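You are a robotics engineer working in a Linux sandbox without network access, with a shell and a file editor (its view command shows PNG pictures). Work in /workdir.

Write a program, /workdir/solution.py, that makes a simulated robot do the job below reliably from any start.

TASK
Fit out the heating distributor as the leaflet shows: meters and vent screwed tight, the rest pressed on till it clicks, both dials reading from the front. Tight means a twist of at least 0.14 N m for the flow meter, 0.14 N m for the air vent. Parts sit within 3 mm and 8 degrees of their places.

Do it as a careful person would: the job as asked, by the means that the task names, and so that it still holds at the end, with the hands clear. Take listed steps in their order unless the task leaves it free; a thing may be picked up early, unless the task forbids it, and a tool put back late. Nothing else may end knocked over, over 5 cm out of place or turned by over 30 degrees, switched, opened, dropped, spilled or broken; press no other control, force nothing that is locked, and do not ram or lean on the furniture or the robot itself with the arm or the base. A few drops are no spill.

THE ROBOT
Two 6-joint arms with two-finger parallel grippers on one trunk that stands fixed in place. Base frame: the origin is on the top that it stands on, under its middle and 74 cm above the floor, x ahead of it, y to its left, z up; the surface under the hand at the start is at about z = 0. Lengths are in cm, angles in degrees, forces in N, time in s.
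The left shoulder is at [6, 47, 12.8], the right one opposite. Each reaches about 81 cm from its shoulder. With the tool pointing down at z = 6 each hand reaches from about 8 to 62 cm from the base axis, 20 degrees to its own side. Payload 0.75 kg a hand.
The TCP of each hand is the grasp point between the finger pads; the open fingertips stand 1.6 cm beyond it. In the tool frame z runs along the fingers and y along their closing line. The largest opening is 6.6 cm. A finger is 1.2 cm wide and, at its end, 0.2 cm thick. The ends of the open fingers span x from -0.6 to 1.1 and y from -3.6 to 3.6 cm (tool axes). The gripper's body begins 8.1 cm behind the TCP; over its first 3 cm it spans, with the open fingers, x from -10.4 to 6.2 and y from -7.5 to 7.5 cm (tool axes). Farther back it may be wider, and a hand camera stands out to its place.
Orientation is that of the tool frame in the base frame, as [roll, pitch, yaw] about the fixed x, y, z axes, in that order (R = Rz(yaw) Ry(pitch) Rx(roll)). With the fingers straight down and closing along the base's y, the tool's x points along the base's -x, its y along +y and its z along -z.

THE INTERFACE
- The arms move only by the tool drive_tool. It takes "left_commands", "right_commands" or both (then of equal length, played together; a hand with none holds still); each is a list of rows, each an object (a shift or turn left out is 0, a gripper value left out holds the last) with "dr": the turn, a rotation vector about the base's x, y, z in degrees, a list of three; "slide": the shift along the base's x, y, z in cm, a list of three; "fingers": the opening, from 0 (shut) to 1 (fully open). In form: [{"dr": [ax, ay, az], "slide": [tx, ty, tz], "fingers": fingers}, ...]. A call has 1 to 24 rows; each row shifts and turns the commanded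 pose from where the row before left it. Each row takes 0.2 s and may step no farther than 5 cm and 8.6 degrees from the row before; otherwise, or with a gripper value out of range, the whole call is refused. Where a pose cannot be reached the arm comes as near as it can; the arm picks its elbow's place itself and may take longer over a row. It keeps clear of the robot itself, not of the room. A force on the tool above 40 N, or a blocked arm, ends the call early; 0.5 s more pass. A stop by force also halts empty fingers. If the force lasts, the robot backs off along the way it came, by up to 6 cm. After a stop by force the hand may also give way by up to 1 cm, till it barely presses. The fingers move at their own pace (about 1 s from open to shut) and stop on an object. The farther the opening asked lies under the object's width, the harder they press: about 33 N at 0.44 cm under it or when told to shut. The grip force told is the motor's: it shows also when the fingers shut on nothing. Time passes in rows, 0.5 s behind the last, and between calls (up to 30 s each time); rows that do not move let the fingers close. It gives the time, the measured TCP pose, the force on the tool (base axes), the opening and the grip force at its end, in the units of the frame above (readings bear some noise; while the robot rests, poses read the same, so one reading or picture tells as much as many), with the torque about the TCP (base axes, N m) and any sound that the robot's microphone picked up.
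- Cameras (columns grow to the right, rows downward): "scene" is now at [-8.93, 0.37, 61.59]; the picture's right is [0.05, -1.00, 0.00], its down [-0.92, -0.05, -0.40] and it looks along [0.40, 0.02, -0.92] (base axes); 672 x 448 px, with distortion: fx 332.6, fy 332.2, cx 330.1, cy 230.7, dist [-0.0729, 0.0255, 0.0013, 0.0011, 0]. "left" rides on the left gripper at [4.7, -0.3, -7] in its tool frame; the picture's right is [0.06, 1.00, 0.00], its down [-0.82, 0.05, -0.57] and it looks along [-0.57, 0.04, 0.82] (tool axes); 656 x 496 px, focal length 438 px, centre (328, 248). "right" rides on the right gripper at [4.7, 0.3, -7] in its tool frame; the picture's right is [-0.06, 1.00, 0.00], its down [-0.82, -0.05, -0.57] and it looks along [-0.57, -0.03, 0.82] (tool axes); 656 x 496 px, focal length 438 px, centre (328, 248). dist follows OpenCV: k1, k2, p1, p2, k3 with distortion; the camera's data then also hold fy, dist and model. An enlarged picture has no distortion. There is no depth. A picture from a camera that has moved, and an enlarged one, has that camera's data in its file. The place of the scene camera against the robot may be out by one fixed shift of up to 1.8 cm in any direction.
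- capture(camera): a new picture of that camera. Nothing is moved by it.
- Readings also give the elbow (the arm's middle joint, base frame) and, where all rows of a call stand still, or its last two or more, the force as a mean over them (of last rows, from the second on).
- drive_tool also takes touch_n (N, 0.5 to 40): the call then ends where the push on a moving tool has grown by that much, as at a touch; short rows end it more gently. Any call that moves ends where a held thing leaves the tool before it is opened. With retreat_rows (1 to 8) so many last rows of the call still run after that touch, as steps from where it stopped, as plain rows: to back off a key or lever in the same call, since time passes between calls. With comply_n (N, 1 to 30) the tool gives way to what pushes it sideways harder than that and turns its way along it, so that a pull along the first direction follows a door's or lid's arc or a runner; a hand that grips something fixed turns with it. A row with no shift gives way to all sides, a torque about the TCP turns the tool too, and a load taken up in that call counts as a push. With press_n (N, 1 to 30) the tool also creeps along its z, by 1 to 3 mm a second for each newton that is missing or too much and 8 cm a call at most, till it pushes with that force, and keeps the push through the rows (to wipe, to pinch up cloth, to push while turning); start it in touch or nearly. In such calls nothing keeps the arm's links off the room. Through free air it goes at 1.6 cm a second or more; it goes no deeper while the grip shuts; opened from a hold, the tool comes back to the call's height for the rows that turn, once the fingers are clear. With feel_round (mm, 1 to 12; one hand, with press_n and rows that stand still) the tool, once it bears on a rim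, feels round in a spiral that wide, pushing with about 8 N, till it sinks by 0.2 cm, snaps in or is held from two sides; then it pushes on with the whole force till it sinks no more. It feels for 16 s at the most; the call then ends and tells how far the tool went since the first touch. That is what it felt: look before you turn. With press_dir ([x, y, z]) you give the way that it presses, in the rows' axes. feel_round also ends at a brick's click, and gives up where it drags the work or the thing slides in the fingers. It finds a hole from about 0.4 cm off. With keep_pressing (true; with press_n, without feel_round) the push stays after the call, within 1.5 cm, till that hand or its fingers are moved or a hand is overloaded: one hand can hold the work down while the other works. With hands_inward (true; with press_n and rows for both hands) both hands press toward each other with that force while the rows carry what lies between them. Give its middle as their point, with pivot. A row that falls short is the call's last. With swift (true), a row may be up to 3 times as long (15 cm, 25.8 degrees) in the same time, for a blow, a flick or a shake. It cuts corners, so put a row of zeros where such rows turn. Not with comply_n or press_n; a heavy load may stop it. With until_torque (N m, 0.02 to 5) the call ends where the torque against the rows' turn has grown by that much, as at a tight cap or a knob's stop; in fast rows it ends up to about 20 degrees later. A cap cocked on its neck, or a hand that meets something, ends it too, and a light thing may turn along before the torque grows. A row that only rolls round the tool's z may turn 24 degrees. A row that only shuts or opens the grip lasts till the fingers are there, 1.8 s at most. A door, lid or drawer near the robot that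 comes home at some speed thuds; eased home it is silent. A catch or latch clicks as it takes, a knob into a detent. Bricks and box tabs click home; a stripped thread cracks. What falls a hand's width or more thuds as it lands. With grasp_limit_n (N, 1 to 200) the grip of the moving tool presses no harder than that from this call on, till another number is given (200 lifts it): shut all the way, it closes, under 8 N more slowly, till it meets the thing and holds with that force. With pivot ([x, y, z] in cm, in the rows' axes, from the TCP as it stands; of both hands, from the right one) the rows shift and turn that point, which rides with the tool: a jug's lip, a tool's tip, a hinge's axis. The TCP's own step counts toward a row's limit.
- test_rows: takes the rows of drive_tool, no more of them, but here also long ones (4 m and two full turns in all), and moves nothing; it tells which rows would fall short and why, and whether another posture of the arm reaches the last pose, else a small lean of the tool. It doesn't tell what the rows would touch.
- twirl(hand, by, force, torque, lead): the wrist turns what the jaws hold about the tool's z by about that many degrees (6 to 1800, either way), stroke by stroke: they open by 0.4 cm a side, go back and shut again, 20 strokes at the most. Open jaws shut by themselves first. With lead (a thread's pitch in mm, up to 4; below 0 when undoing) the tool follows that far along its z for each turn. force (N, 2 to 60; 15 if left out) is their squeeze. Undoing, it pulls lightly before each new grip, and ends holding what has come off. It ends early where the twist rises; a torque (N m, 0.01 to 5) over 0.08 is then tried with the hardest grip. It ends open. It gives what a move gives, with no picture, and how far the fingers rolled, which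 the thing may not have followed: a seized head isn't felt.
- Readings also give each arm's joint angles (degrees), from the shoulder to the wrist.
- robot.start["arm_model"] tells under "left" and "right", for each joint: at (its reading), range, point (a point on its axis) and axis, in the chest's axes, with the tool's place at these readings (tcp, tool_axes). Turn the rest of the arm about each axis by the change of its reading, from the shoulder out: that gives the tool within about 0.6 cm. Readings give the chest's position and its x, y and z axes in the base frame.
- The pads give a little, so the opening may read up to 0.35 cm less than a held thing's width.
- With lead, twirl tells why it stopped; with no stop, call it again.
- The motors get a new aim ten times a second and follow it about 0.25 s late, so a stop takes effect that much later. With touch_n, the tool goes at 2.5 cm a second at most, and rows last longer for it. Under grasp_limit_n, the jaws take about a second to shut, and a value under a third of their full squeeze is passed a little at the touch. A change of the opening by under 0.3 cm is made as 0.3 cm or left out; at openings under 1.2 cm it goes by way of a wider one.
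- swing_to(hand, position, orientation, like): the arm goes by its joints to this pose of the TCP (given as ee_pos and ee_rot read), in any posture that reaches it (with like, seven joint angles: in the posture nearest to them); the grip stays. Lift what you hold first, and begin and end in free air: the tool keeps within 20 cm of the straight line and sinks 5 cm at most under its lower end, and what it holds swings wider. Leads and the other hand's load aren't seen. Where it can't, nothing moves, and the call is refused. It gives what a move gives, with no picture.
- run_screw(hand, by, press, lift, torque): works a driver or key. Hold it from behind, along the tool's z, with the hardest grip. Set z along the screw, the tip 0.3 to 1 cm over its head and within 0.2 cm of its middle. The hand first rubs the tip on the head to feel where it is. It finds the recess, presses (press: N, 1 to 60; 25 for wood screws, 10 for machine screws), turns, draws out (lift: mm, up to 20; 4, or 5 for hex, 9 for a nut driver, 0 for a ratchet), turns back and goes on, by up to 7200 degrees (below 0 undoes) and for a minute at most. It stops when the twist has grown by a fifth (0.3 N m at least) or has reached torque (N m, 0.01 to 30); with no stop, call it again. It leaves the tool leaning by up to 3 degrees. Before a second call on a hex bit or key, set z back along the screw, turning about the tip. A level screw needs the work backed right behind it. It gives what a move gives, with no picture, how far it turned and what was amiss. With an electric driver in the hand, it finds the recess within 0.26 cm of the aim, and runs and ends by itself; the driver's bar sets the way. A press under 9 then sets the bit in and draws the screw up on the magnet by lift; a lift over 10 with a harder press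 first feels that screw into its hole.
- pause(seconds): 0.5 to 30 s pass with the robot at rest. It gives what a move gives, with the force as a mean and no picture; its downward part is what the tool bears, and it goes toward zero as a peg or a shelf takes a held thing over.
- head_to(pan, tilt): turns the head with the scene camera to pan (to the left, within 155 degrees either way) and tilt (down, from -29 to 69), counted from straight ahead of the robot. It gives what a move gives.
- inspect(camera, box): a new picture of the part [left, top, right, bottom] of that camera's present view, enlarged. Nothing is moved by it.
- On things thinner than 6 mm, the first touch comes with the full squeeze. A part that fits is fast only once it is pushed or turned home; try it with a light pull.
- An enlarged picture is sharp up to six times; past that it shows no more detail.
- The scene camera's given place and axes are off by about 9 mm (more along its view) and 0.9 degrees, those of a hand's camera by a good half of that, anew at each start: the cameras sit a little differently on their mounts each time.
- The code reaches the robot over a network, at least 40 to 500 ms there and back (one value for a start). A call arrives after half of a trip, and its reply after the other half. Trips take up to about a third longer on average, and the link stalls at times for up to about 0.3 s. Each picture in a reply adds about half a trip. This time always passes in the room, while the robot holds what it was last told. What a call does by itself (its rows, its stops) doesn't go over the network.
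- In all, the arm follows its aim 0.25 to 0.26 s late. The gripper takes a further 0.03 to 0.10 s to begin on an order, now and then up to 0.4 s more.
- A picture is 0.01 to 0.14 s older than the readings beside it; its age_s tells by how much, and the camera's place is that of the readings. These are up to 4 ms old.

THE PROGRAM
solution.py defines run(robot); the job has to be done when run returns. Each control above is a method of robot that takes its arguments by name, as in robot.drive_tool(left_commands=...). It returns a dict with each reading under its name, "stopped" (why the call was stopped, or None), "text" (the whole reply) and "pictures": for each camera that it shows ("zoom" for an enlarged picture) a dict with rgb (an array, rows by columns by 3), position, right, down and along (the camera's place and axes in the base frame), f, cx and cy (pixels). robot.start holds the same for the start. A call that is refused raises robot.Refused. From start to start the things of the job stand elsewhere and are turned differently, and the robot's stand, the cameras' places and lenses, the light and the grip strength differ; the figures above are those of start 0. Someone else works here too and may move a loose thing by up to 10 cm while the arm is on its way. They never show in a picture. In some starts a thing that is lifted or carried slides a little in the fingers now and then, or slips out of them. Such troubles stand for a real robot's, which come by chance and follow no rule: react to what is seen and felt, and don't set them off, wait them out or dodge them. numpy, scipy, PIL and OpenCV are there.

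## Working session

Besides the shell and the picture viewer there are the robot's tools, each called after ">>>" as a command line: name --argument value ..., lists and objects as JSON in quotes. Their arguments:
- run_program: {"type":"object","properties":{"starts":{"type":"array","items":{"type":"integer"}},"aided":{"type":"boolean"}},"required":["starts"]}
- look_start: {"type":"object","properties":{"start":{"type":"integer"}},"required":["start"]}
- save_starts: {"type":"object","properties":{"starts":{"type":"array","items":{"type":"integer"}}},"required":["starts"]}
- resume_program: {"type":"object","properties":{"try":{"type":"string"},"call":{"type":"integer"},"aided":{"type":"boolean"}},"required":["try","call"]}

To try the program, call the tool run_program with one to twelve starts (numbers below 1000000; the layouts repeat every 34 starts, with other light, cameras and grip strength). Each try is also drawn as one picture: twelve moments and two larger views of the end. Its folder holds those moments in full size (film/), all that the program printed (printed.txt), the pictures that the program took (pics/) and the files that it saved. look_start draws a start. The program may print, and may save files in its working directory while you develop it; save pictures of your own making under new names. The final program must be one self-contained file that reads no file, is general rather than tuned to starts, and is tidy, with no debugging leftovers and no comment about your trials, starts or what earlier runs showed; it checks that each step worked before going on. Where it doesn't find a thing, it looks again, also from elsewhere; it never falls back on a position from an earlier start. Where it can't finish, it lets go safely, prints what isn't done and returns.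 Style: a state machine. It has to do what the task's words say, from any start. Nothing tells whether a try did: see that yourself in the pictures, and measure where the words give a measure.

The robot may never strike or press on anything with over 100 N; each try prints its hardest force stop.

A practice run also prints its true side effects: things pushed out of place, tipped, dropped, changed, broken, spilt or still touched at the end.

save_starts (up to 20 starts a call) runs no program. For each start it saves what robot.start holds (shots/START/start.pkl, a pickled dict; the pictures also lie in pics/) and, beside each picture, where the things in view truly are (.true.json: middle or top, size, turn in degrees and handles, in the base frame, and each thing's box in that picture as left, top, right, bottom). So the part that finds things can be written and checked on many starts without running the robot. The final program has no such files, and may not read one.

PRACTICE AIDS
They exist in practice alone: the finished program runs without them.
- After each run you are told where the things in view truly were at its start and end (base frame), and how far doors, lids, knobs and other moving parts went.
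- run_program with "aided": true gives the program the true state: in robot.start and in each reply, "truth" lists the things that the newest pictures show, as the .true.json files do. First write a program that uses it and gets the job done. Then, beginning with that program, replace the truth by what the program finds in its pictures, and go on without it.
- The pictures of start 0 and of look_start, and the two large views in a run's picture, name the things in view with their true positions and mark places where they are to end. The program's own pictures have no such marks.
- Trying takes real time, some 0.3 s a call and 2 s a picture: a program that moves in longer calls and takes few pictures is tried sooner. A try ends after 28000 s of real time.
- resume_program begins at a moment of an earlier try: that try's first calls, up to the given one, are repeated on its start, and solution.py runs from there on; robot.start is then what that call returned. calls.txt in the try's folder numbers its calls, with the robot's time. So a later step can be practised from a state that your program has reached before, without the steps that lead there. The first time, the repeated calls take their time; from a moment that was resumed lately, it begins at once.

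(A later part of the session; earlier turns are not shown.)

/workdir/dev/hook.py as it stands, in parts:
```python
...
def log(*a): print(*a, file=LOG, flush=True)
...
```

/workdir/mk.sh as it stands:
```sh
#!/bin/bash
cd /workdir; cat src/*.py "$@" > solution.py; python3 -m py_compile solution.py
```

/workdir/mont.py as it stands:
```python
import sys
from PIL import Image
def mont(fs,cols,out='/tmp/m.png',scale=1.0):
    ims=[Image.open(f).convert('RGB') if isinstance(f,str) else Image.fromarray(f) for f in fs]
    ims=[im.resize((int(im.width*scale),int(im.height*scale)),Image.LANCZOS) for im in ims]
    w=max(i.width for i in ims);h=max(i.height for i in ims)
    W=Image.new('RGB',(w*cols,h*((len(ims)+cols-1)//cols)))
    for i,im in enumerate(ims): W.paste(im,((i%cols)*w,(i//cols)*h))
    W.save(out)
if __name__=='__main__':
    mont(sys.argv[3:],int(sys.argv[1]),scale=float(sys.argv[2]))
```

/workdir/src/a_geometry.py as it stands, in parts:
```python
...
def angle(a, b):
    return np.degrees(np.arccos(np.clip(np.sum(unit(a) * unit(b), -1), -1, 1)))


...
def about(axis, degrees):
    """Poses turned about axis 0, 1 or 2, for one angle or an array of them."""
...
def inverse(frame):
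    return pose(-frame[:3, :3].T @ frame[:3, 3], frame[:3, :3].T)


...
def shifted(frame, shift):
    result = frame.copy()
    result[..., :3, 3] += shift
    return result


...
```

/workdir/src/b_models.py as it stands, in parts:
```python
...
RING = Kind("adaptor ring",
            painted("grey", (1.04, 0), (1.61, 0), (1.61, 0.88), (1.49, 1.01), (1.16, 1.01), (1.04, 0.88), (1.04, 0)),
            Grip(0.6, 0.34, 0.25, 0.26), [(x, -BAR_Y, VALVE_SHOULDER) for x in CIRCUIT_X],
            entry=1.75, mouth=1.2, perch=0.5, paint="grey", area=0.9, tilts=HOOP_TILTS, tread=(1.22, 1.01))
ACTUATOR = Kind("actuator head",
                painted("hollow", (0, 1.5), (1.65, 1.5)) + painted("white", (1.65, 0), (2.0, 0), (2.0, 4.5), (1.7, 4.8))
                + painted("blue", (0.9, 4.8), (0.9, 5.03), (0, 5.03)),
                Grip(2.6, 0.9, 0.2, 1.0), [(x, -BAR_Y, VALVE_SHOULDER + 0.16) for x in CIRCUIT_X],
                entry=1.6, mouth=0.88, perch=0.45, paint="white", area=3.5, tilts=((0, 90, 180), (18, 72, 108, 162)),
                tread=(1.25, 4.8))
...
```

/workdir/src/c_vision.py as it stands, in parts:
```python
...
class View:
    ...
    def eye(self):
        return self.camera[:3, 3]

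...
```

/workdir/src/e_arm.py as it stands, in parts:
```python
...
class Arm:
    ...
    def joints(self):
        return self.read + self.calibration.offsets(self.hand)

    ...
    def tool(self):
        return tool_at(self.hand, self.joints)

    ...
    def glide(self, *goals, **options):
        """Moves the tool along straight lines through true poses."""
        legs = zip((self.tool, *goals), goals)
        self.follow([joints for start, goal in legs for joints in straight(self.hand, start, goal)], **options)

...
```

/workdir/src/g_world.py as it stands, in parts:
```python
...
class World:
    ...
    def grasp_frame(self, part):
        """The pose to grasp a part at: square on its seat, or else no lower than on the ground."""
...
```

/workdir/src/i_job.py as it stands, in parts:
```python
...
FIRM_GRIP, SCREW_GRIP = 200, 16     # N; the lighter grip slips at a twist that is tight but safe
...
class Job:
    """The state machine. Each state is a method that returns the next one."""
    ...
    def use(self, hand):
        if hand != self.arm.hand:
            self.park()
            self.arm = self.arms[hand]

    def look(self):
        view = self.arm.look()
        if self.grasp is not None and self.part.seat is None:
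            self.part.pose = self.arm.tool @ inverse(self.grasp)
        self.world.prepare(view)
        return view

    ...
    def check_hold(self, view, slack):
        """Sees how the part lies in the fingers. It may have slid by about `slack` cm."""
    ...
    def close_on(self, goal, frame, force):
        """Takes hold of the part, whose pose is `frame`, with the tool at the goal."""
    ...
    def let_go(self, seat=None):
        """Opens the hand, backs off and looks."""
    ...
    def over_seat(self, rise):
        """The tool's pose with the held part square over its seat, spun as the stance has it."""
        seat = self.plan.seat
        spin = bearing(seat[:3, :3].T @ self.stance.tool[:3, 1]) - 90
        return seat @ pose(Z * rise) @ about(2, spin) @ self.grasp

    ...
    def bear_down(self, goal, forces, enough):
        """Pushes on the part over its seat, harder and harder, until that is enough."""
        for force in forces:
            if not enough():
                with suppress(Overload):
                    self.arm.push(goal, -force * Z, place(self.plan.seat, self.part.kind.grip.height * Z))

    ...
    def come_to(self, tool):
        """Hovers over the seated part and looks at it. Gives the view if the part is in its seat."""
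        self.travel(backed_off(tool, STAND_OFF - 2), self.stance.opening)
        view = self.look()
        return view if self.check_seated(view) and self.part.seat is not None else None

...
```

```bash
cd /workdir && W=170 ./L 17 0 60 135 | grep -v settle | head -70; ls runs/017_start0 | head -20; cat runs/017_start0/printed.txt | tail -5
```

```text
 hold #60 True sup 0.75 agr 0.79 shr 1.00 moved [0.02 -0. -0.02] turn 0.5 grip [0.16 0.01 1.09] w 3.08 TRUE [-0.12 0.03 -0.03] tilt 0 yaw 125.0 z [11.4, 12.5]
PERCH #60 t84 cpu16 ('adaptor ring', 0) left sb0.0 at [26.4 13.08 12.03] tilt 0 cost 0.0 left slant 0 open 4.3 elbow 100
 hold #63 True sup 0.79 agr 0.77 shr 1.00 moved [0. 0. -0.01] turn 0.1 grip [0.16 0.01 1.08] w 3.08 TRUE [-0.03 0.09 -0.04] tilt 0 yaw 124.0 z [9.6, 10.7]
 down #64 [0.03 0. 0.02] rel [-0. 0.03 0.57] [-0.04 0.] F [1.2, -2.2, 5.5] T [0.3, 0.19, 0.0] w 3.08/33
 down #65 [0.02 -0.01 0.21] rel [0.02 0.02 0.16] [-0.12 -0.06] F [1.0, -1.4, 11.1] T [0.33, 0.22, -0.01] w 3.08/34
PRESS #65 t88 cpu16 ('adaptor ring', 0) left sb0.0
 push -6.0 rel [0.03 0.02 0.15] [-0.12 -0.06] F [0.5, -1.8, 13.2] T [-0.18, 0.01, 0.02] w 3.08/33
 push -11.0 rel [0.02 0.01 0.13] [-0.12 -0.06] F [4.5, -8.2, 20.9] T [0.28, 0.06, 0.01] w 3.08/33
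 #68 drive_tool heard: snap
 push -16.0 rel [0.02 0.02 0.05] [-0.12 -0.06] F [2.1, -3.4, 20.0] T [-0.14, -0.02, 0.01] w 3.08/33
 spot #71 True sup 0.79 agr 0.90 shr 0.89 moved [-0.01 -0.02 -0.04] 1 tilt 1 seat [0.04 0. 0.01] TRUE [-0.04 0.07 -0.02] tilt 0 yaw 125.0 z [8.0, 9.1]
CHOOSE #71 t94 cpu16 ('adaptor ring', 0) left sb0.0
APPROACH #71 t94 cpu17 ('actuator head', 0) left sb0.0 at [12.36 -21.33 2.09] tilt 89 cost 4.7 right slant 39 open 5.1 elbow 155
 spot #75 True sup 0.73 agr 0.89 shr 1.00 moved [0. 0.24 0.19] 1 tilt 90 
PICK #75 t106 cpu17 ('actuator head', 0) right sb0.0 at [12.36 -21.1 2.28] tilt 90 cost 4.6 right slant 40 open 5.1 elbow 155
 spot #77 True sup 0.67 agr 0.93 shr 1.00 moved [0.03 0. -0.08] 0 tilt 90 
 shut #80 tool moved [0.03 0.05 0.] F [-1.2, 2.0, -0.7] T [-0.03, 0.11, -0.06] w 3.90/33
 hold #82 True sup 0.75 agr 0.95 shr 1.00 moved [-0.04 -0.01 0.01] turn 0.3 grip [0.23 -0.01 0.59] w 3.90 
CARRY #82 t112 cpu17 ('actuator head', 0) right sb0.0
 hold #85 False sup 0.70 agr 0.45 shr 1.00 moved [0. 0. 0.] turn 0.0 grip [0.23 -0.01 0.59] w 3.90 
PERCH #85 t123 cpu18 ('actuator head', 0) right sb0.0 at [26.17 12.81 13.53] tilt 1 cost 3.0 right slant 50 open 5.1 elbow 82
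 hold #88 False sup 0.71 agr 0.45 shr 1.00 moved [0. 0. 0.] turn 0.0 grip [0.23 -0.01 0.59] w 3.90 
 down #91 [0.03 0.05 -0.07] rel [-0.06 0.02 0.16] [0.2 0.07] F [0.1, 2.8, 5.2] T [-0.31, 0.09, -0.26] w 3.90/32
 down #92 [0.02 0.05 0.18] rel [-0.07 0.02 0.08] [0.35 -0.04] F [-0.7, 2.9, 5.9] T [-0.37, 0.07, -0.25] w 3.90/33
 spot #95 True sup 0.72 agr 0.72 shr 0.96 moved [-0.08 -0.11 -0.01] 1 tilt 1 seat [0.03 -0.02 0.07] 
CHOOSE #95 t132 cpu18 ('actuator head', 0) right sb0.0
PRESS_ON_TOP #95 t132 cpu19 ('actuator head', 0) right sb0.0 at [26.4 12.88 10.97] tilt 1 cost 0.3 left slant 0 open 5.1 elbow 98
 spot #99 True sup 0.80 agr 0.94 shr 1.00 moved [0.07 0.07 -0.] 1 tilt 0 seat [-0.01 0.01 0.07] 
 down #102 [0.11 0.03 0.35] F [3.8, -6.6, 18.4] T [0.37, 0.39, 0.05] w 2.48/0
 push -11.0 [0.1 0.04 0.14 -0.09 -0.26 0.08] F [5.6, -8.5, 23.7] T [0.05, 0.08, 0.0] w 2.48/0
 push -16.0 [0.09 0.05 0.14 -0.09 -0.26 0.08] F [6.7, -12.3, 31.2] T [0.39, 0.19, 0.04] w 2.48/0
 push -20.0 [0.09 0.06 0.14 -0.22 -0.22 0.08] F [7.3, -12.9, 35.2] T [0.41, 0.18, 0.0] w 2.48/1
 #106 drive_tool stopped in row 1 (left hand) at 40 N 
 #107 drive_tool stopped in row 1 (left hand) at 40 N 
 #108 drive_tool stopped in row 1 (left hand) at 40 N 
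 spot #111 True sup 0.79 agr 0.95 shr 0.99 moved [-0.01 0.01 0.1] 0 tilt 0 seat [-0.03 0. 0.1] 
CHOOSE #111 t156 cpu19 ('actuator head', 0) left sb1.5
PRESS_ON_TOP #111 t156 cpu19 ('actuator head', 0) left sb1.5 at [26.41 12.93 10.84] tilt 0 cost 0.1 left slant 0 open 5.1 elbow 98
 spot #113 True sup 0.78 agr 0.94 shr 1.00 moved [0. -0.01 -0.02] 0 tilt 0 seat [-0.02 0.01 0.08] 
 down #116 [0.09 -0. 0.33] F [4.3, -6.4, 17.7] T [0.33, 0.41, 0.01] w 2.48/0
 push -11.0 [0.07 0.02 0.13 -0.1 -0.28 -0.17] F [4.9, -8.5, 23.6] T [0.07, 0.08, -0.01] w 2.48/0
 push -16.0 [0.07 0.02 0.12 -0.1 -0.28 -0.17] F [7.2, -11.4, 30.1] T [0.35, 0.21, -0.01] w 2.48/0
 push -20.0 [0.06 0.03 0.12 -0.28 -0.38 -0.16] F [9.3, -12.6, 36.0] T [0.3, 0.44, 0.03] w 2.48/0
 #120 drive_tool stopped in row 1 (left hand) at 40 N 
 #121 drive_tool stopped in row 1 (left hand) at 40 N 
 #122 drive_tool stopped in row 1 (left hand) at 40 N 
 spot #125 True sup 0.80 agr 0.94 shr 1.00 moved [-0.02 0.02 0.1] 0 tilt 0 seat [-0.04 -0. 0.1] 
CHOOSE #125 t170 cpu20 ('actuator head', 0) left sb3.0
PRESS_ON_TOP #125 t170 cpu20 ('actuator head', 0) left sb3.0 at [26.39 12.96 10.86] tilt 0 cost 0.1 left slant 0 open 5.1 elbow 98
 spot #127 True sup 0.78 agr 0.94 shr 1.00 moved [0.01 -0. -0.01] 0 tilt 0 seat [-0.03 0.01 0.08] 
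 down #130 [0.02 -0.08 0.34] F [4.2, -7.1, 17.8] T [0.48, 0.29, 0.03] w 2.48/0
 push -11.0 [0.01 -0.07 0.13 -0.21 -0.08 0.] F [3.6, -7.2, 22.1] T [0.01, 0.03, 0.02] w 2.48/0
 push -16.0 [0.01 -0.06 0.13 -0.39 -0.18 0.01] F [7.5, -10.6, 30.7] T [0.35, 0.37, 0.01] w 2.48/0
 push -20.0 [-0. -0.06 0.13 -0.47 -0.23 0.01] F [7.9, -13.5, 36.4] T [0.41, 0.38, 0.04] w 2.48/0
 push -24.0 [-0. -0.05 0.13 -0.47 -0.23 0.01] F [4.3, -5.3, 33.3] T [-0.16, 0.07, 0.04] w 2.48/0
 #135 drive_tool stopped in row 1 (left hand) at 40 N 
calls.txt
film
film.png
lags.pkl
log.txt
pics
printed.txt
solution.py
v0010.jpg
v0027.jpg
v0030.jpg
v0032.jpg
v0037.jpg
v0039.jpg
v0042.jpg
v0049.jpg
v0051.jpg
v0053.jpg
v0058.jpg
v0060.jpg
Not done: flow meter 1, flow meter 2, flow meter 3, flow meter 4, air vent 1, lock collar 1, lock collar 2, lock collar 3, lock collar 4, adaptor ring 2, adaptor ring 3, actuator head 1, actuator head 2, actuator head 3, actuator head 4, red dial 1, blue dial 1
```

```bash
cd /workdir && ls runs/009_start0 runs/008* 2>/dev/null | head -30; ls pics shots/0 shots/0/pics 2>/dev/null; ls runs/017_start2/v01*.jpg | head; python3 mont.py 3 0.8 runs/017_start2/v0085.jpg runs/017_start2/v0087.jpg runs/017_start2/v0097.jpg runs/017_start2/v0108.jpg runs/017_start6/v0075.jpg runs/017_start6/v0094.jpg
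```

```text
runs/008_start0:
calls.txt
data.pkl
film
film.png
log.txt
pics
printed.txt
solution.py

runs/008_start1:
calls.txt
data.pkl
film
film.png
log.txt
pics
printed.txt
solution.py

runs/009_start0:
calls.txt
data.pkl
film
film.png
log.txt
pics
printed.txt
solution.py
pics:

shots/0:
pics
start.pkl

shots/0/pics:
000_left.json
000_left.png
000_left.true.json
000_right.json
000_right.png
000_right.true.json
000_scene.json
000_scene.png
000_scene.true.json
runs/017_start2/v0105.jpg
runs/017_start2/v0108.jpg
runs/017_start2/v0120.jpg
runs/017_start2/v0122.jpg
runs/017_start2/v0134.jpg
runs/017_start2/v0136.jpg
runs/017_start2/v0149.jpg
runs/017_start2/v0151.jpg
runs/017_start2/v0163.jpg
runs/017_start2/v0165.jpg
```

View /tmp/m.png

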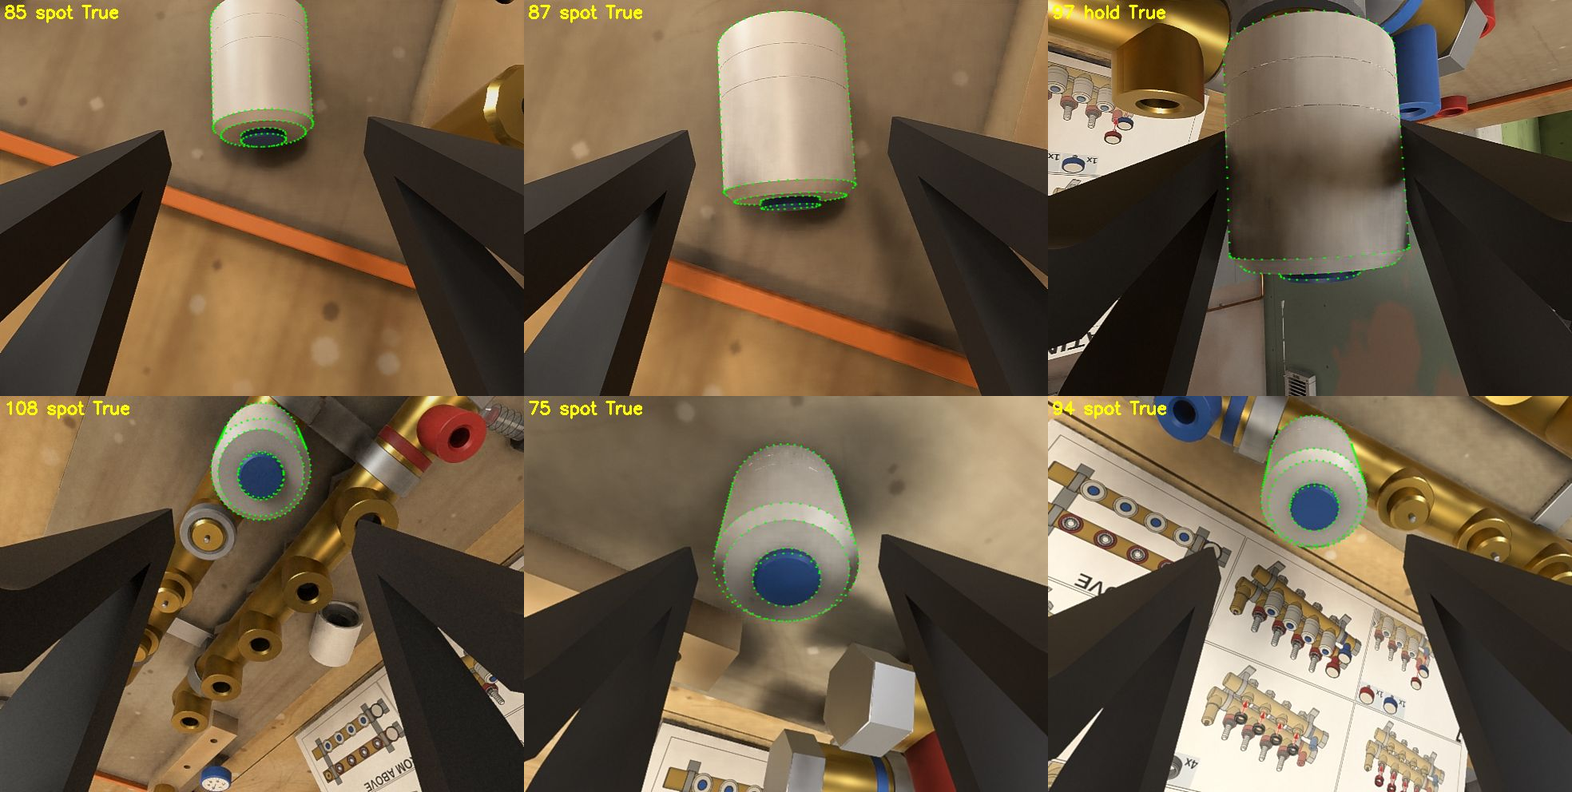

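```bash
cd /workdir && cat > dev/x5.py <<'E'

def truth_line(j, name):
    j.look()
    return [(t['centre'], t['yaw'], t['foot_top_z']) for t in j.robot.truth if t['name'] == name and t['centre'][2] > 8]
_pot = Job.press_on_top
def exp_press(self):
    if self.part.kind is not ACTUATOR: return _pot(self)
    self.use(self.stance.hand); arm = self.arm
    self.come_to(self.stance.tool)
    frame = self.world.grasp_frame(self.part)
    self.close_on(self.stance.tool, frame, FIRM_GRIP)
    log('EXP gripped', truth_line(self, 'actuator head'))
    t0 = arm.tool
    for up in (0.3, 0.6, 1.0):
        arm.glide(shifted(t0, up * Z), pace=0.3, free=False)
    log('EXP lifted', truth_line(self, 'actuator head'))
    held = inverse(frame) @ t0
    for spin in (0, 15, 30, 45, 60, 75, 90, 105, 120):
        goal = frame @ about(2, spin * (1 if arm.joints[5] > -30 or spin == 0 else 1)) @ held
        arm.glide(shifted(goal, 0.45 * Z)); 
        with suppress(Overload): arm.glide(shifted(goal, -0.1 * Z), pace=0.2, free=False)
        self.bear_down(goal, (6, 11, 16), lambda: arm.clicked)
        log('EXP spin', spin, arm.clicked, truth_line(self, 'actuator head'))
        if arm.clicked: break
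        self.check_hold(self.look(), 0.2)
        held = held @ np.eye(4)
    self.let_go(self.part.seat); self.part.home = True
    return self.choose
Job.press_on_top = exp_press
_perch = Job.perch
def perch(self):
    if self.part.kind is ACTUATOR and angle(self.stance.tool[:3, 2], -Z) < 15:
        self.stance = self.stance._replace(tool=self.plan.seat @ about(2, 40) @ inverse(self.plan.seat) @ self.stance.tool)
        self.arm.glide(self.over_seat(3))
    return _perch(self)
Job.perch = perch
E
cat > dev/cfg.py <<'E'
ONLY={2:[(RING,0),(ACTUATOR,0)],0:[(RING,0),(ACTUATOR,0)],6:[(RING,0),(ACTUATOR,0)]}
E
./mk.sh dev/hook.py dev/x5.py; W=170 ./L 17 13 20 300 | grep -v settle | head -120
```

```text
CHOOSE #27 t54 cpu11 None right sb0.0
APPROACH #27 t54 cpu11 ('red dial', 0) right sb0.0 at [38.8 -49.59 1.65] tilt 0 cost 4.4 right slant 30 open 5.1 elbow 111
 D 0.75 1355 [-0.18 -0.2 -0.05 0.01 0.02 0.08]
 spot #29 True sup 0.90 agr 0.98 shr 1.00 moved [-0.24 -0.05 -0.03] 0 tilt 0 
PICK #29 t62 cpu11 ('red dial', 0) right sb0.0 at [38.56 -49.63 1.62] tilt 0 cost 4.2 right slant 30 open 5.1 elbow 111
 D 0.77 1211 [0. -0.22 0.16 0.1 -0.03 -0.03]
 spot #31 True sup 0.85 agr 0.97 shr 1.00 moved [-0.02 -0.03 0.11] 0 tilt 0 
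 shut #34 tool moved [0.02 -0.02 -0.03] F [-0.7, 0.3, -0.5] T [-0.01, -0.22, -0.11] w 3.85/32
 D 0.76 1287 [0.17 -0.06 -0.16 -0.07 -0.12 -0.04]
 hold #36 True sup 0.81 agr 0.95 shr 1.00 moved [0.07 -0.01 0.04] turn 1.2 grip [0.26 -0.02 0.95] w 3.85 
CARRY #36 t70 cpu12 ('red dial', 0) right sb0.0
 D none
 hold #39 True sup 0.77 agr 0.87 shr 1.00 moved [0.02 0. -0.01] turn 0.1 grip [0.28 -0.01 0.94] w 3.85 
PERCH #39 t79 cpu12 ('red dial', 0) right sb0.0 at [35.48 7.59 12.86] tilt 0 cost 3.1 right slant 29 open 5.1 elbow 61
 D none
 hold #42 True sup 0.77 agr 0.88 shr 1.00 moved [0. 0. -0.01] turn 0.0 grip [0.28 -0.01 0.94] w 3.85 
 down #43 [-0.09 0.31 0.57] rel [-0.36 -0.07 1.93] [0.75 -0.15] F [3.6, 8.0, 8.2] T [-0.23, 0.21, 0.05] w 3.85/32
 D none
 hold #45 True sup 0.80 agr 0.88 shr 1.00 moved [-0.01 -0. 0.] turn 0.2 grip [0.27 -0.01 0.94] w 3.85 
 down #49 [0.09 0.18 0.77] rel [-0.22 0.12 2.12] [0.69 -0.44] F [6.8, 12.1, 11.1] T [-0.45, 0.26, 0.0] w 3.85/31
 D none
 hold #51 True sup 0.77 agr 0.87 shr 1.00 moved [0. 0. -0.] turn 0.3 grip [0.28 -0.01 0.94] w 3.85 
 down #54 [0.04 0.15 0.78] rel [-0.19 0.06 2.13] [0.67 -0.39] F [6.0, 10.5, 14.7] T [-0.56, 0.16, 0.0] w 3.85/32
 D none
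 hold #56 True sup 0.78 agr 0.89 shr 1.00 moved [0. 0. -0.] turn 1.0 grip [0.28 -0.01 0.94] w 3.85 
 down #58 [0.05 0.12 0.79] rel [-0.17 0.18 2.14] [0.81 -0.59] F [-0.5, 0.2, 10.3] T [-0.31, 0.21, 0.01] w 3.85/32
 D none
 hold #60 True sup 0.77 agr 0.89 shr 1.00 moved [-0. -0. 0.01] turn 0.5 grip [0.27 -0.01 0.95] w 3.85 
 down #62 [0.12 0.14 0.77] rel [-0.18 0.05 2.12] [0.65 -0.36] F [3.9, 6.4, 14.5] T [-0.5, 0.19, 0.03] w 3.85/32
 D none
 hold #64 True sup 0.78 agr 0.89 shr 1.00 moved [0. -0. -0.01] turn 0.4 grip [0.28 -0.01 0.94] w 3.85 
 down #65 [0.05 0.05 0.77] rel [-0.19 0.08 2.12] [0.7 -0.45] F [10.0, 17.6, 1.8] T [-0.27, 0.23, -0.01] w 3.85/33
 D none
 hold #67 True sup 0.80 agr 0.90 shr 1.00 moved [-0. 0. -0.] turn 0.1 grip [0.27 -0.01 0.94] w 3.85 
 down #69 [0.04 0.16 0.74] rel [-0.12 0.06 2.1] [0.78 -0.29] F [4.1, 9.2, 13.6] T [-0.44, 0.34, 0.02] w 3.85/32
MISHAP #69 perch the red dial doesn't go into its seat
RECOVER #69 t114 cpu13 ('red dial', 0) right sb1.0
 D none
 hold #71 True sup 0.79 agr 0.90 shr 1.00 moved [-0. -0. 0.] turn 0.3 grip [0.27 -0.01 0.94] w 3.85 
CARRY #71 t115 cpu13 ('red dial', 0) right sb1.0
 D none
 hold #73 True sup 0.79 agr 0.89 shr 1.00 moved [-0. 0. 0.] turn 0.1 grip [0.27 -0.01 0.94] w 3.85 
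PERCH #73 t118 cpu14 ('red dial', 0) right sb1.0 at [35.7 8.07 12.82] tilt 0 cost 4.0 right slant 31 open 5.1 elbow 65
 D none
 hold #76 True sup 0.78 agr 0.90 shr 1.00 moved [0. 0. -0.] turn 0.1 grip [0.28 -0.01 0.94] w 3.85 
 down #77 [0.06 0.15 0.75] rel [-0.2 0.09 2.1] [0.84 -0.44] F [4.8, 9.0, 13.8] T [-0.47, 0.29, -0.02] w 3.85/31
 D none
 hold #79 True sup 0.78 agr 0.89 shr 1.00 moved [0. -0. -0.] turn 0.6 grip [0.28 -0.01 0.93] w 3.85 
 down #81 [-0.01 0.02 0.77] rel [-0.09 0.02 2.13] [1.02 -0.47] F [4.2, 8.3, 14.6] T [-0.47, 0.33, -0.02] w 3.85/32
 D none
 hold #83 True sup 0.79 agr 0.90 shr 1.00 moved [-0. 0. -0.] turn 0.3 grip [0.27 -0.01 0.93] w 3.85 
 down #85 [0.08 0.14 0.77] rel [-0.18 0.09 2.13] [0.72 -0.23] F [4.0, 7.7, 14.9] T [-0.52, 0.13, -0.01] w 3.85/32
 D none
 hold #87 True sup 0.79 agr 0.89 shr 1.00 moved [-0. 0. -0.] turn 0.6 grip [0.27 -0.01 0.93] w 3.85 
 down #91 [0.02 0.11 0.78] rel [-0.16 0.14 2.14] [0.9 -0.43] F [-0.1, 0.0, 7.6] T [-0.11, 0.01, -0.01] w 3.85/32
 D none
 hold #93 True sup 0.79 agr 0.89 shr 1.00 moved [0. 0. -0.01] turn 0.4 grip [0.27 -0.01 0.92] w 3.85 
 down #97 [-0.01 0.21 0.73] rel [-0.28 -0.07 2.09] [1.11 -0.52] F [3.3, 7.5, 9.4] T [-0.23, 0.05, 0.01] w 3.85/32
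 D none
 hold #99 True sup 0.79 agr 0.90 shr 1.00 moved [-0. 0. -0.] turn 1.2 grip [0.27 -0.01 0.92] w 3.85 
 down #103 [-0.07 0.21 0.61] rel [-0.36 -0.04 1.97] [1. -0.5] F [-6.1, -9.7, 3.3] T [0.17, -0.18, 0.03] w 3.85/32
 D none
 hold #105 True sup 0.80 agr 0.91 shr 1.00 moved [-0. -0. 0.01] turn 0.0 grip [0.26 -0.01 0.92] w 3.85 
 down #108 [0.12 0.19 0.79] rel [-0.16 0.15 2.14] [0.91 -0.3] F [4.2, 6.2, 13.2] T [-0.49, 0.28, 0.03] w 3.85/32
MISHAP #108 perch the red dial doesn't go into its seat
RECOVER #108 t158 cpu15 ('red dial', 0) right sb2.0
 D none
 hold #110 True sup 0.78 agr 0.91 shr 1.00 moved [-0. -0. -0.] turn 0.4 grip [0.26 -0.01 0.92] w 3.85 
CARRY #110 t160 cpu16 ('red dial', 0) right sb2.0
 D 0.78 162 [-0.06 0.42 0.14 -0.11 0.16 0.09]
 hold #112 True sup 0.80 agr 0.94 shr 1.00 moved [0.01 -0.01 0.] turn 0.3 grip [0.28 -0.02 0.92] w 3.85 
PERCH #112 t164 cpu16 ('red dial', 0) right sb2.0 at [35.16 8.12 13.52] tilt 1 cost 4.4 right slant 35 open 5.1 elbow 55
 hold #115 True sup 0.82 agr 0.95 shr 1.00 moved [0.01 0. -0.01] turn 0.1 grip [0.28 -0.02 0.91] w 3.85 
 down #119 [-0.04 0.05 0.05] rel [-0.05 -0.05 1.4] [-0.12 0.13] F [2.8, 4.8, 7.9] T [-0.41, 0.15, 0.21] w 3.85/32
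 down #120 [-0.02 0.05 0.25] rel [-0.06 -0.03 0.61] [0.27 0.09] F [5.5, 5.3, 9.8] T [-0.39, 0.14, 0.22] w 3.85/32
 spot #123 True sup 0.86 agr 0.98 shr 0.98 moved [-0. 0.08 -0.04] 1 tilt 1 seat [-0.16 -0.04 0.56] 
CHOOSE #123 t177 cpu16 ('red dial', 0) right sb2.0
TURN #123 t177 cpu16 ('red dial', 0) right sb2.0
FACE #124 t182 cpu16 ('red dial', 0) left sb2.0
 spot #126 True sup 0.83 agr 0.98 shr 1.00 moved [0.05 -0.17 0.1] 1 tilt 1 seat [0.04 0. 0.67] 
 misturn -80.36801926567419
 shut #130 tool moved [0.01 0.01 -0.07] F [3.5, -4.0, 0.2] T [0.14, 0.1, 0.0] w 3.85/32
 sweep 80>-0 turned 0 off [0.07 -0.01 0.02] F [2.9, -2.6, -2.0] T [-0.37, -0.25, 0.04] w 3.85/32
 misturn -0.1382163926472515
PRESS #132 t198 cpu17 ('red dial', 0) left sb2.0
 push -6.0 rel [-0.03 0.06 0.19] [-0.36 -0.12] F [6.8, -8.2, 12.1] T [0.18, 0.13, 0.0] w 3.85/32
 #134 drive_tool heard: snap
 push -11.0 rel [-0.01 0.05 -0.02] [-0.16 -0.31] F [-3.0, 2.8, 12.6] T [-0.55, -0.42, 0.01] w 3.85/32
 spot #137 True sup 0.84 agr 0.98 shr 1.00 moved [-0.03 -0.04 0.06] 0 tilt 0 seat [0.03 0.01 0.06] 
CHOOSE #137 t204 cpu17 ('red dial', 0) left sb2.0
APPROACH #137 t204 cpu18 ('blue dial', 0) left sb0.0 at [51.39 -33.91 1.61] tilt 180 cost 13.9 right slant 40 open 5.1 elbow 60
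 spot #140 True sup 0.85 agr 0.85 shr 1.00 moved [-0.36 -0.06 -0.17] 0 tilt 180 
PICK #140 t214 cpu18 ('blue dial', 0) right sb0.0 at [51.02 -33.97 1.43] tilt 180 cost 14.2 right slant 40 open 4.9 elbow 61
 spot #142 True sup 0.91 agr 0.91 shr 1.00 moved [0.03 -0.04 0.02] 0 tilt 180 
 shut #146 tool moved [-0.02 -0.02 0.03] F [-6.3, -0.2, -0.2] T [-0.17, -0.36, -0.14] w 3.83/32
 hold #148 True sup 0.91 agr 0.95 shr 1.00 moved [-0.16 -0.02 0.19] turn 0.6 grip [-0.09 -0.02 1.09] w 3.83 
CARRY #148 t224 cpu18 ('blue dial', 0) right sb0.0
 D 0.71 322 [-0.32 0.17 0.26 0.22 0.11 0.11]
 hold #151 True sup 0.90 agr 0.79 shr 1.00 moved [-0.02 0. -0.01] turn 0.2 grip [-0.1 -0.02 1.09] w 3.83 
SET_DOWN #151 t234 cpu19 ('blue dial', 0) right sb0.0 at [10.43 -9.48 4.26] tilt 88 cost 11.3 right slant 50 open 5.1 elbow 129
 down #153 [-0.14 0.05 0.3] F [-2.1, -2.0, 11.0] T [-0.1, 0.02, -0.13] w 3.83/32
 D 0.72 599 [0.16 0.05 -0.2 -0.14 0.07 0.04]
 spot #156 True sup 0.83 agr 0.89 shr 1.00 moved [-0.09 0.37 -0.02] 1 tilt 90 
CHOOSE #156 t240 cpu19 ('blue dial', 0) right sb0.6
APPROACH #156 t240 cpu20 ('blue dial', 0) right sb0.6 at [9.99 -9.03 2.08] tilt 90 cost 5.6 left slant 40 open 5.1 elbow 74
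 spot #160 False sup 0.91 agr 0.20 shr 1.00 moved [0. 0. 0.] 0 tilt 90 
LOST #160 t255 cpu20 ('blue dial', 0) left sb0.6
 D 0.82 1860 [0.03 -0.23 -0.01 -0.11 -0.05 -0.17]
 survey scene [4, 1, 4, 4, 4, 0, 1] missing [0, 0, 0, 0, 0, 0, 0]
CHOOSE #170 t264 cpu24 ('blue dial', 0) left sb1.3
APPROACH #170 t264 cpu25 ('blue dial', 0) left sb1.3 at [10.05 -9.3 1.98] tilt 90 cost 5.7 left slant 40 open 5.1 elbow 73
 spot #173 False sup 0.91 agr 0.20 shr 1.00 moved [0. 0. 0.] 0 tilt 90 
LOST #173 t281 cpu25 ('blue dial', 0) left sb1.3
 survey scene [4, 1, 4, 4, 4, 0, 0] missing [0, 0, 0, 0, 0, 0, 1]
CHOOSE #183 t290 cpu29 ('blue dial', 0) left sb2.0
SEARCH #183 t290 cpu29 ('blue dial', 0) left sb2.0
 survey scene [4, 1, 4, 4, 4, 0, 0] missing [0, 0, 0, 0, 0, 0, 1]
 D 0.72 461 [0.22 0.07 0.13 -0.03 -0.05 -0.09]
 D 0.72 1604 [-0.2 0.09 -0.13 -0.02 0.12 0.1]
CHOOSE #220 t354 cpu35 ('blue dial', 0) left sb7.0
```

>>> run_program --starts '[0,2,6]' --aided true

```text
start 0: the program ran to its end; ended at 176 s after 150 calls; force stops 0; side effects: none; picture: runs/018_start0/film.png
truly, at the start (base frame, cm): heating distributor middle [30.1, 6.0, 5.5], turned -91.0 degrees; flow meter middle [41.0, 43.7, 4.8], turned -91.0 degrees; flow meter middle [41.0, 38.1, 4.8], turned -91.0 degrees; flow meter middle [40.9, 32.5, 4.8], turned -91.0 degrees; flow meter middle [41.8, 23.5, 2.4], turned -156.0 degrees; air vent middle [40.2, -32.0, 5.2], turned -91.0 degrees; lock collar middle [34.2, 28.8, 1.9], turned -91.0 degrees; lock collar middle [34.4, 37.7, 1.9], turned -168.0 degrees; lock collar middle [48.7, 33.0, 0.7], turned -121.0 degrees; lock collar middle [26.7, 37.5, 1.9], turned 94.0 degrees; adaptor ring middle [46.0, 40.2, 1.8], turned -30.0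 degrees; adaptor ring middle [28.6, 45.9, 1.8], turned -29.0 degrees; adaptor ring middle [22.8, 45.6, 1.8], turned 105.0 degrees; adaptor ring middle [21.8, 29.4, 1.8], turned -26.0 degrees; actuator head middle [42.0, -1.6, 3.2], turned 43.0 degrees; actuator head middle [31.1, -26.1, 3.2], turned -117.0 degrees
truly, at the end (base frame, cm): heating distributor middle [30.1, 6.0, 5.5], turned -91.0 degrees; flow meter middle [41.0, 43.8, 4.8], turned -91.0 degrees; flow meter middle [41.0, 38.2, 4.8], turned -91.0 degrees; flow meter middle [40.9, 32.6, 4.8], turned -91.0 degrees; flow meter middle [41.9, 23.2, 2.4], turned -77.0 degrees; air vent middle [40.2, -31.9, 5.2], turned -91.0 degrees; lock collar middle [34.2, 28.8, 1.9], turned -91.0 degrees; lock collar middle [34.4, 37.7, 1.9], turned -168.0 degrees; lock collar middle [48.7, 33.0, 0.7], turned -121.0 degrees; lock collar middle [26.6, 37.5, 1.9], turned 94.0 degrees; adaptor ring middle [46.0, 40.2, 1.8], turned -30.0 degrees; adaptor ring middle [28.6, 45.9, 1.8], turned -29.0 degrees; adaptor ring middle [22.7, 45.7, 1.8], turned 105.0 degrees; actuator head middle [42.3, -1.8, 3.2], turned -39.0 degrees; actuator head middle [31.4, -26.3, 3.2], turned -38.0 degrees; actuator head middle [26.5, 13.3, 10.8], turned 50.0 degrees
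Not done: flow meter 1, flow meter 2, flow meter 3, flow meter 4, air vent 1, lock collar 1, lock collar 2, lock collar 3, lock collar 4, adaptor ring 2, adaptor ring 3, adaptor ring 4, actuator head 2, actuator head 3, actuator head 4, red dial 1, blue dial 1

start 2: the program ran to its end; ended at 130 s after 100 calls; force stops 0; side effects: none; picture: runs/018_start2/film.png
truly, at the start (base frame, cm): heating distributor middle [31.5, -4.4, 5.5], turned -90.0 degrees; flow meter middle [42.2, 40.0, 1.2], turned 115.0 degrees; flow meter middle [42.0, 27.9, 4.8], turned -90.0 degrees; flow meter middle [42.0, 22.3, 4.8], turned -90.0 degrees; flow meter middle [42.1, 12.1, 2.4], turned -74.0 degrees; air vent middle [42.0, -42.2, 5.2], turned -90.0 degrees; lock collar middle [35.3, 18.5, 1.9], turned -90.0 degrees; lock collar middle [47.9, 30.7, 1.6], turned -119.0 degrees; lock collar middle [35.3, 34.6, 1.9], turned 57.0 degrees; lock collar middle [28.7, 18.5, 1.9], turned -90.0 degrees; adaptor ring middle [49.3, 21.4, 0.6], turned -162.0 degrees; adaptor ring middle [34.1, 28.0, 1.8], turned 167.0 degrees; adaptor ring middle [16.7, 24.4, 1.3], turned -88.0 degrees; adaptor ring middle [21.6, 34.8, 1.8], turned -13.0 degrees; actuator head middle [43.0, -8.0, 3.2], turned 27.0 degrees; actuator head middle [33.7, -42.0, 3.2], turned 21.0 degrees
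truly, at the end (base frame, cm): heating distributor middle [31.5, -4.4, 5.5], turned -90.0 degrees; flow meter middle [42.2, 40.0, 1.2], turned 115.0 degrees; flow meter middle [42.0, 27.9, 4.8], turned -90.0 degrees; flow meter middle [42.0, 22.3, 4.8], turned -90.0 degrees; flow meter middle [42.1, 12.1, 2.4], turned -74.0 degrees; air vent middle [42.0, -42.2, 5.2], turned -90.0 degrees; lock collar middle [35.3, 18.5, 1.9], turned -90.0 degrees; lock collar middle [47.9, 30.7, 1.6], turned -119.0 degrees; lock collar middle [35.3, 34.6, 1.9], turned 57.0 degrees; lock collar middle [28.7, 18.5, 1.9], turned -90.0 degrees; adaptor ring middle [49.3, 21.4, 0.6], turned -162.0 degrees; adaptor ring middle [16.7, 24.4, 1.2], turned -88.0 degrees; adaptor ring middle [21.6, 34.8, 1.8], turned -13.0 degrees; actuator head middle [43.0, -8.0, 3.2], turned 27.0 degrees; actuator head middle [27.9, 2.8, 10.8], turned -136.0 degrees; actuator head middle [18.4, -39.1, 3.2], turned -84.0 degrees
Not done: flow meter 1, flow meter 2, flow meter 3, flow meter 4, air vent 1, lock collar 1, lock collar 2, lock collar 3, lock collar 4, adaptor ring 2, adaptor ring 3, adaptor ring 4, actuator head 2, actuator head 3, actuator head 4, red dial 1, blue dial 1

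start 6: the program ran to its end; ended at 151 s after 96 calls; force stops 0; side effects: none; picture: runs/018_start6/film.png
truly, at the start (base frame, cm): heating distributor middle [38.8, -5.7, 5.5], turned 99.0 degrees; flow meter middle [42.2, 40.7, 1.2], turned 88.0 degrees; flow meter middle [42.0, 27.9, 4.8], turned -90.0 degrees; flow meter middle [42.0, 22.3, 4.8], turned -90.0 degrees; flow meter middle [42.0, 16.7, 4.8], turned -90.0 degrees; air vent middle [42.0, -42.2, 5.2], turned -90.0 degrees; lock collar middle [37.7, 24.3, 1.9], turned 180.0 degrees; lock collar middle [48.0, 33.9, 1.5], turned -80.0 degrees; lock collar middle [29.4, 28.5, 1.9], turned -112.0 degrees; lock collar middle [48.2, 18.7, 1.4], turned 98.0 degrees; adaptor ring middle [33.4, 18.4, 1.8], turned -140.0 degrees; adaptor ring middle [28.3, 35.1, 1.8], turned -99.0 degrees; adaptor ring middle [13.4, 22.3, 0.6], turned 151.0 degrees; adaptor ring middle [19.2, 35.6, 1.8], turned 30.0 degrees; actuator head middle [34.0, -27.5, 3.8], turned -90.0 degrees; actuator head middle [49.8, -40.6, 2.0], turned 102.0 degrees
truly, at the end (base frame, cm): heating distributor middle [38.8, -5.7, 5.5], turned 99.0 degrees; flow meter middle [42.2, 40.7, 1.2], turned 88.0 degrees; flow meter middle [42.0, 27.9, 4.8], turned -90.0 degrees; flow meter middle [42.0, 22.3, 4.8], turned -90.0 degrees; flow meter middle [42.0, 16.7, 4.8], turned -90.0 degrees; air vent middle [42.0, -42.2, 5.2], turned -90.0 degrees; lock collar middle [37.7, 24.3, 1.9], turned 180.0 degrees; lock collar middle [48.0, 33.9, 1.5], turned -79.0 degrees; lock collar middle [29.4, 28.5, 1.9], turned -112.0 degrees; lock collar middle [48.2, 18.7, 1.4], turned 98.0 degrees; adaptor ring middle [43.5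, -12.3, 8.6], turned 167.0 degrees; adaptor ring middle [28.3, 35.1, 1.8], turned -99.0 degrees; adaptor ring middle [13.4, 22.3, 0.6], turned 151.0 degrees; adaptor ring middle [19.2, 35.6, 1.8], turned 30.0 degrees; actuator head middle [43.5, -12.3, 10.8], turned -44.0 degrees; actuator head middle [49.8, -40.6, 2.0], turned 102.0 degrees
Not done: flow meter 1, flow meter 2, flow meter 3, flow meter 4, air vent 1, lock collar 1, lock collar 2, lock collar 3, lock collar 4, adaptor ring 2, adaptor ring 3, adaptor ring 4, actuator head 2, actuator head 3, actuator head 4, red dial 1, blue dial 1
```

```bash
cd /workdir && for s in 0 2 6; do echo == $s; W=170 ./L 18 $s 75 160 | grep -E "EXP|heard|push|PRESS|PERCH|MISH" | cut -c1-130 | head -48; done
```

```text
== 0
EXP gripped []
EXP lifted []
 push -6.0 rel [-0.01 -0.05 -0.] [0.2 0.13] F [5.7, -9.7, 18.4] T [0.2, 0.15, 0.03] w 3.90/33
 push -11.0 rel [-0.01 -0.05 -0.01] [0.12 0.08] F [3.9, -7.0, 22.2] T [0.27, 0.16, 0.06] w 3.90/33
 push -16.0 rel [-0.01 -0.06 -0.05] [0.03 0.02] F [6.7, -11.7, 26.4] T [0.19, 0.31, 0.05] w 3.92/33
EXP spin 0 False []
 push -6.0 rel [-0.05 0.01 0.01] [0.15 0.14] F [1.2, -3.1, 10.6] T [-0.35, -0.05, 0.01] w 3.90/33
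 push -11.0 rel [-0.05 0.01 0.01] [0.15 0.14] F [6.6, -9.4, 21.4] T [0.11, 0.32, 0.03] w 3.90/33
 push -16.0 rel [-0.06 0.01 0.01] [0.01 -0.] F [7.4, -13.7, 27.2] T [0.17, 0.34, 0.05] w 3.90/33
EXP spin 15 False []
 push -6.0 rel [-0.04 0.05 0.05] [-0.26 -0.17] F [-1.5, 0.3, 5.4] T [-0.4, -0.16, 0.0] w 3.90/33
 push -11.0 rel [-0.04 0.05 0.05] [-0.26 -0.17] F [2.9, -6.1, 14.4] T [0.01, 0.26, 0.04] w 3.90/33
 push -16.0 rel [-0.03 0.04 0.04] [-0.27 -0.17] F [8.3, -13.2, 23.7] T [0.19, 0.29, 0.07] w 3.90/33
EXP spin 30 False []
 push -6.0 rel [-0.04 0. 0.04] [-0.33 -0.49] F [5.2, -8.0, 11.8] T [-0.2, 0.07, 0.01] w 3.90/33
 push -11.0 rel [-0.04 -0.01 0.04] [-0.33 -0.49] F [5.0, -8.0, 13.5] T [-0.02, 0.01, 0.07] w 3.90/33
 push -16.0 rel [-0.04 -0.01 0.03] [-0.33 -0.49] F [9.7, -15.6, 22.0] T [0.22, 0.26, 0.01] w 3.90/32
EXP spin 45 False []
 push -6.0 rel [-0.08 -0.02 0.07] [-0.37 -0.3] F [2.7, -5.2, 7.1] T [0.05, 0.08, 0.06] w 3.90/33
 push -11.0 rel [-0.09 -0.03 0.02] [-0.27 -0.4] F [2.7, -6.3, 13.8] T [-0.2, 0.18, -0.01] w 3.90/33
 push -16.0 rel [-0.09 -0.03 0.02] [-0.27 -0.4] F [5.3, -12.0, 20.6] T [0.07, 0.07, 0.06] w 3.90/32
EXP spin 60 False []
 push -6.0 rel [-0.05 -0.03 0.06] [-0.4 -0.18] F [5.6, -9.5, 13.2] T [0.19, 0.19, 0.02] w 3.90/33
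 push -11.0 rel [-0.05 -0.03 0.06] [-0.34 -0.37] F [3.8, -8.1, 14.6] T [-0.14, 0.03, 0.02] w 3.90/33
 push -16.0 rel [-0.05 -0.03 0.05] [-0.34 -0.37] F [4.9, -11.5, 19.9] T [0.12, 0.08, 0.07] w 3.90/33
EXP spin 75 False []
 push -6.0 rel [-0.04 -0.05 0.08] [-0.59 -0.15] F [2.3, -4.5, 5.4] T [-0.19, 0.08, 0.02] w 3.90/33
 push -11.0 rel [-0.04 -0.05 0.04] [-0.54 -0.23] F [7.5, -14.8, 17.2] T [0.07, 0.17, 0.05] w 3.90/33
 push -16.0 rel [-0.04 -0.06 0.04] [-0.4 -0.26] F [4.5, -9.3, 17.5] T [-0.36, -0.08, 0.07] w 3.90/33
EXP spin 90 False []
 push -6.0 rel [-0.06 -0.02 0.06] [-0.61 -0.18] F [7.3, -11.6, 9.3] T [-0.01, 0.14, 0.03] w 3.90/33
 push -11.0 rel [-0.07 -0.02 0.03] [-0.53 -0.39] F [5.5, -9.2, 12.2] T [-0.44, -0.06, 0.07] w 3.90/33
 push -16.0 rel [-0.07 -0.03 0.02] [-0.53 -0.39] F [8.1, -13.7, 20.5] T [0.0, 0.23, 0.03] w 3.90/33
EXP spin 105 False []
 push -6.0 rel [-0.09 -0.04 0.07] [-0.45 0.1] F [4.5, -7.1, 7.4] T [-0.12, 0.01, 0.05] w 3.90/33
 push -11.0 rel [-0.09 -0.04 0.04] [-0.36 0.05] F [8.8, -14.1, 16.6] T [0.08, 0.07, 0.02] w 3.90/33
 push -16.0 rel [-0.1 -0.05 0.02] [-0.32 -0.09] F [8.5, -13.4, 20.6] T [-0.26, 0.01, 0.01] w 3.90/33
EXP spin 120 False []
== 2
EXP gripped [([27.9, 2.8, 10.9], -136.0, [8.4, 13.5])]
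EXP lifted [([27.8, 2.9, 11.7], -136.0, [9.2, 14.3])]
 push -6.0 rel [-0. 0.05 0.17] [-0.3 -0.04] F [4.3, -9.7, 15.3] T [0.43, 0.14, 0.01] w 3.90/33
 #95 drive_tool heard: snap
 push -11.0 rel [0.05 0.07 0.08] [-0.35 -0.18] F [7.8, -14.7, 16.7] T [0.21, 0.35, -0.04] w 3.90/33
EXP spin 0 True [([27.9, 2.8, 10.8], -136.0, [8.2, 13.4])]
== 6
PERCH #83 t134 cpu18 ('actuator head', 0) right sb0.0 at [43.35 -12.6 14.28] tilt 0 cost 0.3 right slant 5 open 5.1 elbow 69
PRESS #89 t140 cpu18 ('actuator head', 0) right sb0.0
 push -6.0 rel [-0. 0.04 0.09] [-0.03 0.03] F [-2.5, -3.4, 8.5] T [0.36, -0.3, -0.01] w 3.91/30
 push -11.0 rel [-0.01 0.1 0.07] [-0.06 -0.06] F [8.2, 6.8, 18.9] T [0.2, -0.09, -0.01] w 3.91/30
 #92 drive_tool heard: snap
 push -16.0 rel [-0.04 0.07 -0.01] [-0.09 -0.15] F [13.2, 12.0, 19.1] T [-0.04, -0.03, -0.03] w 3.91/30
```

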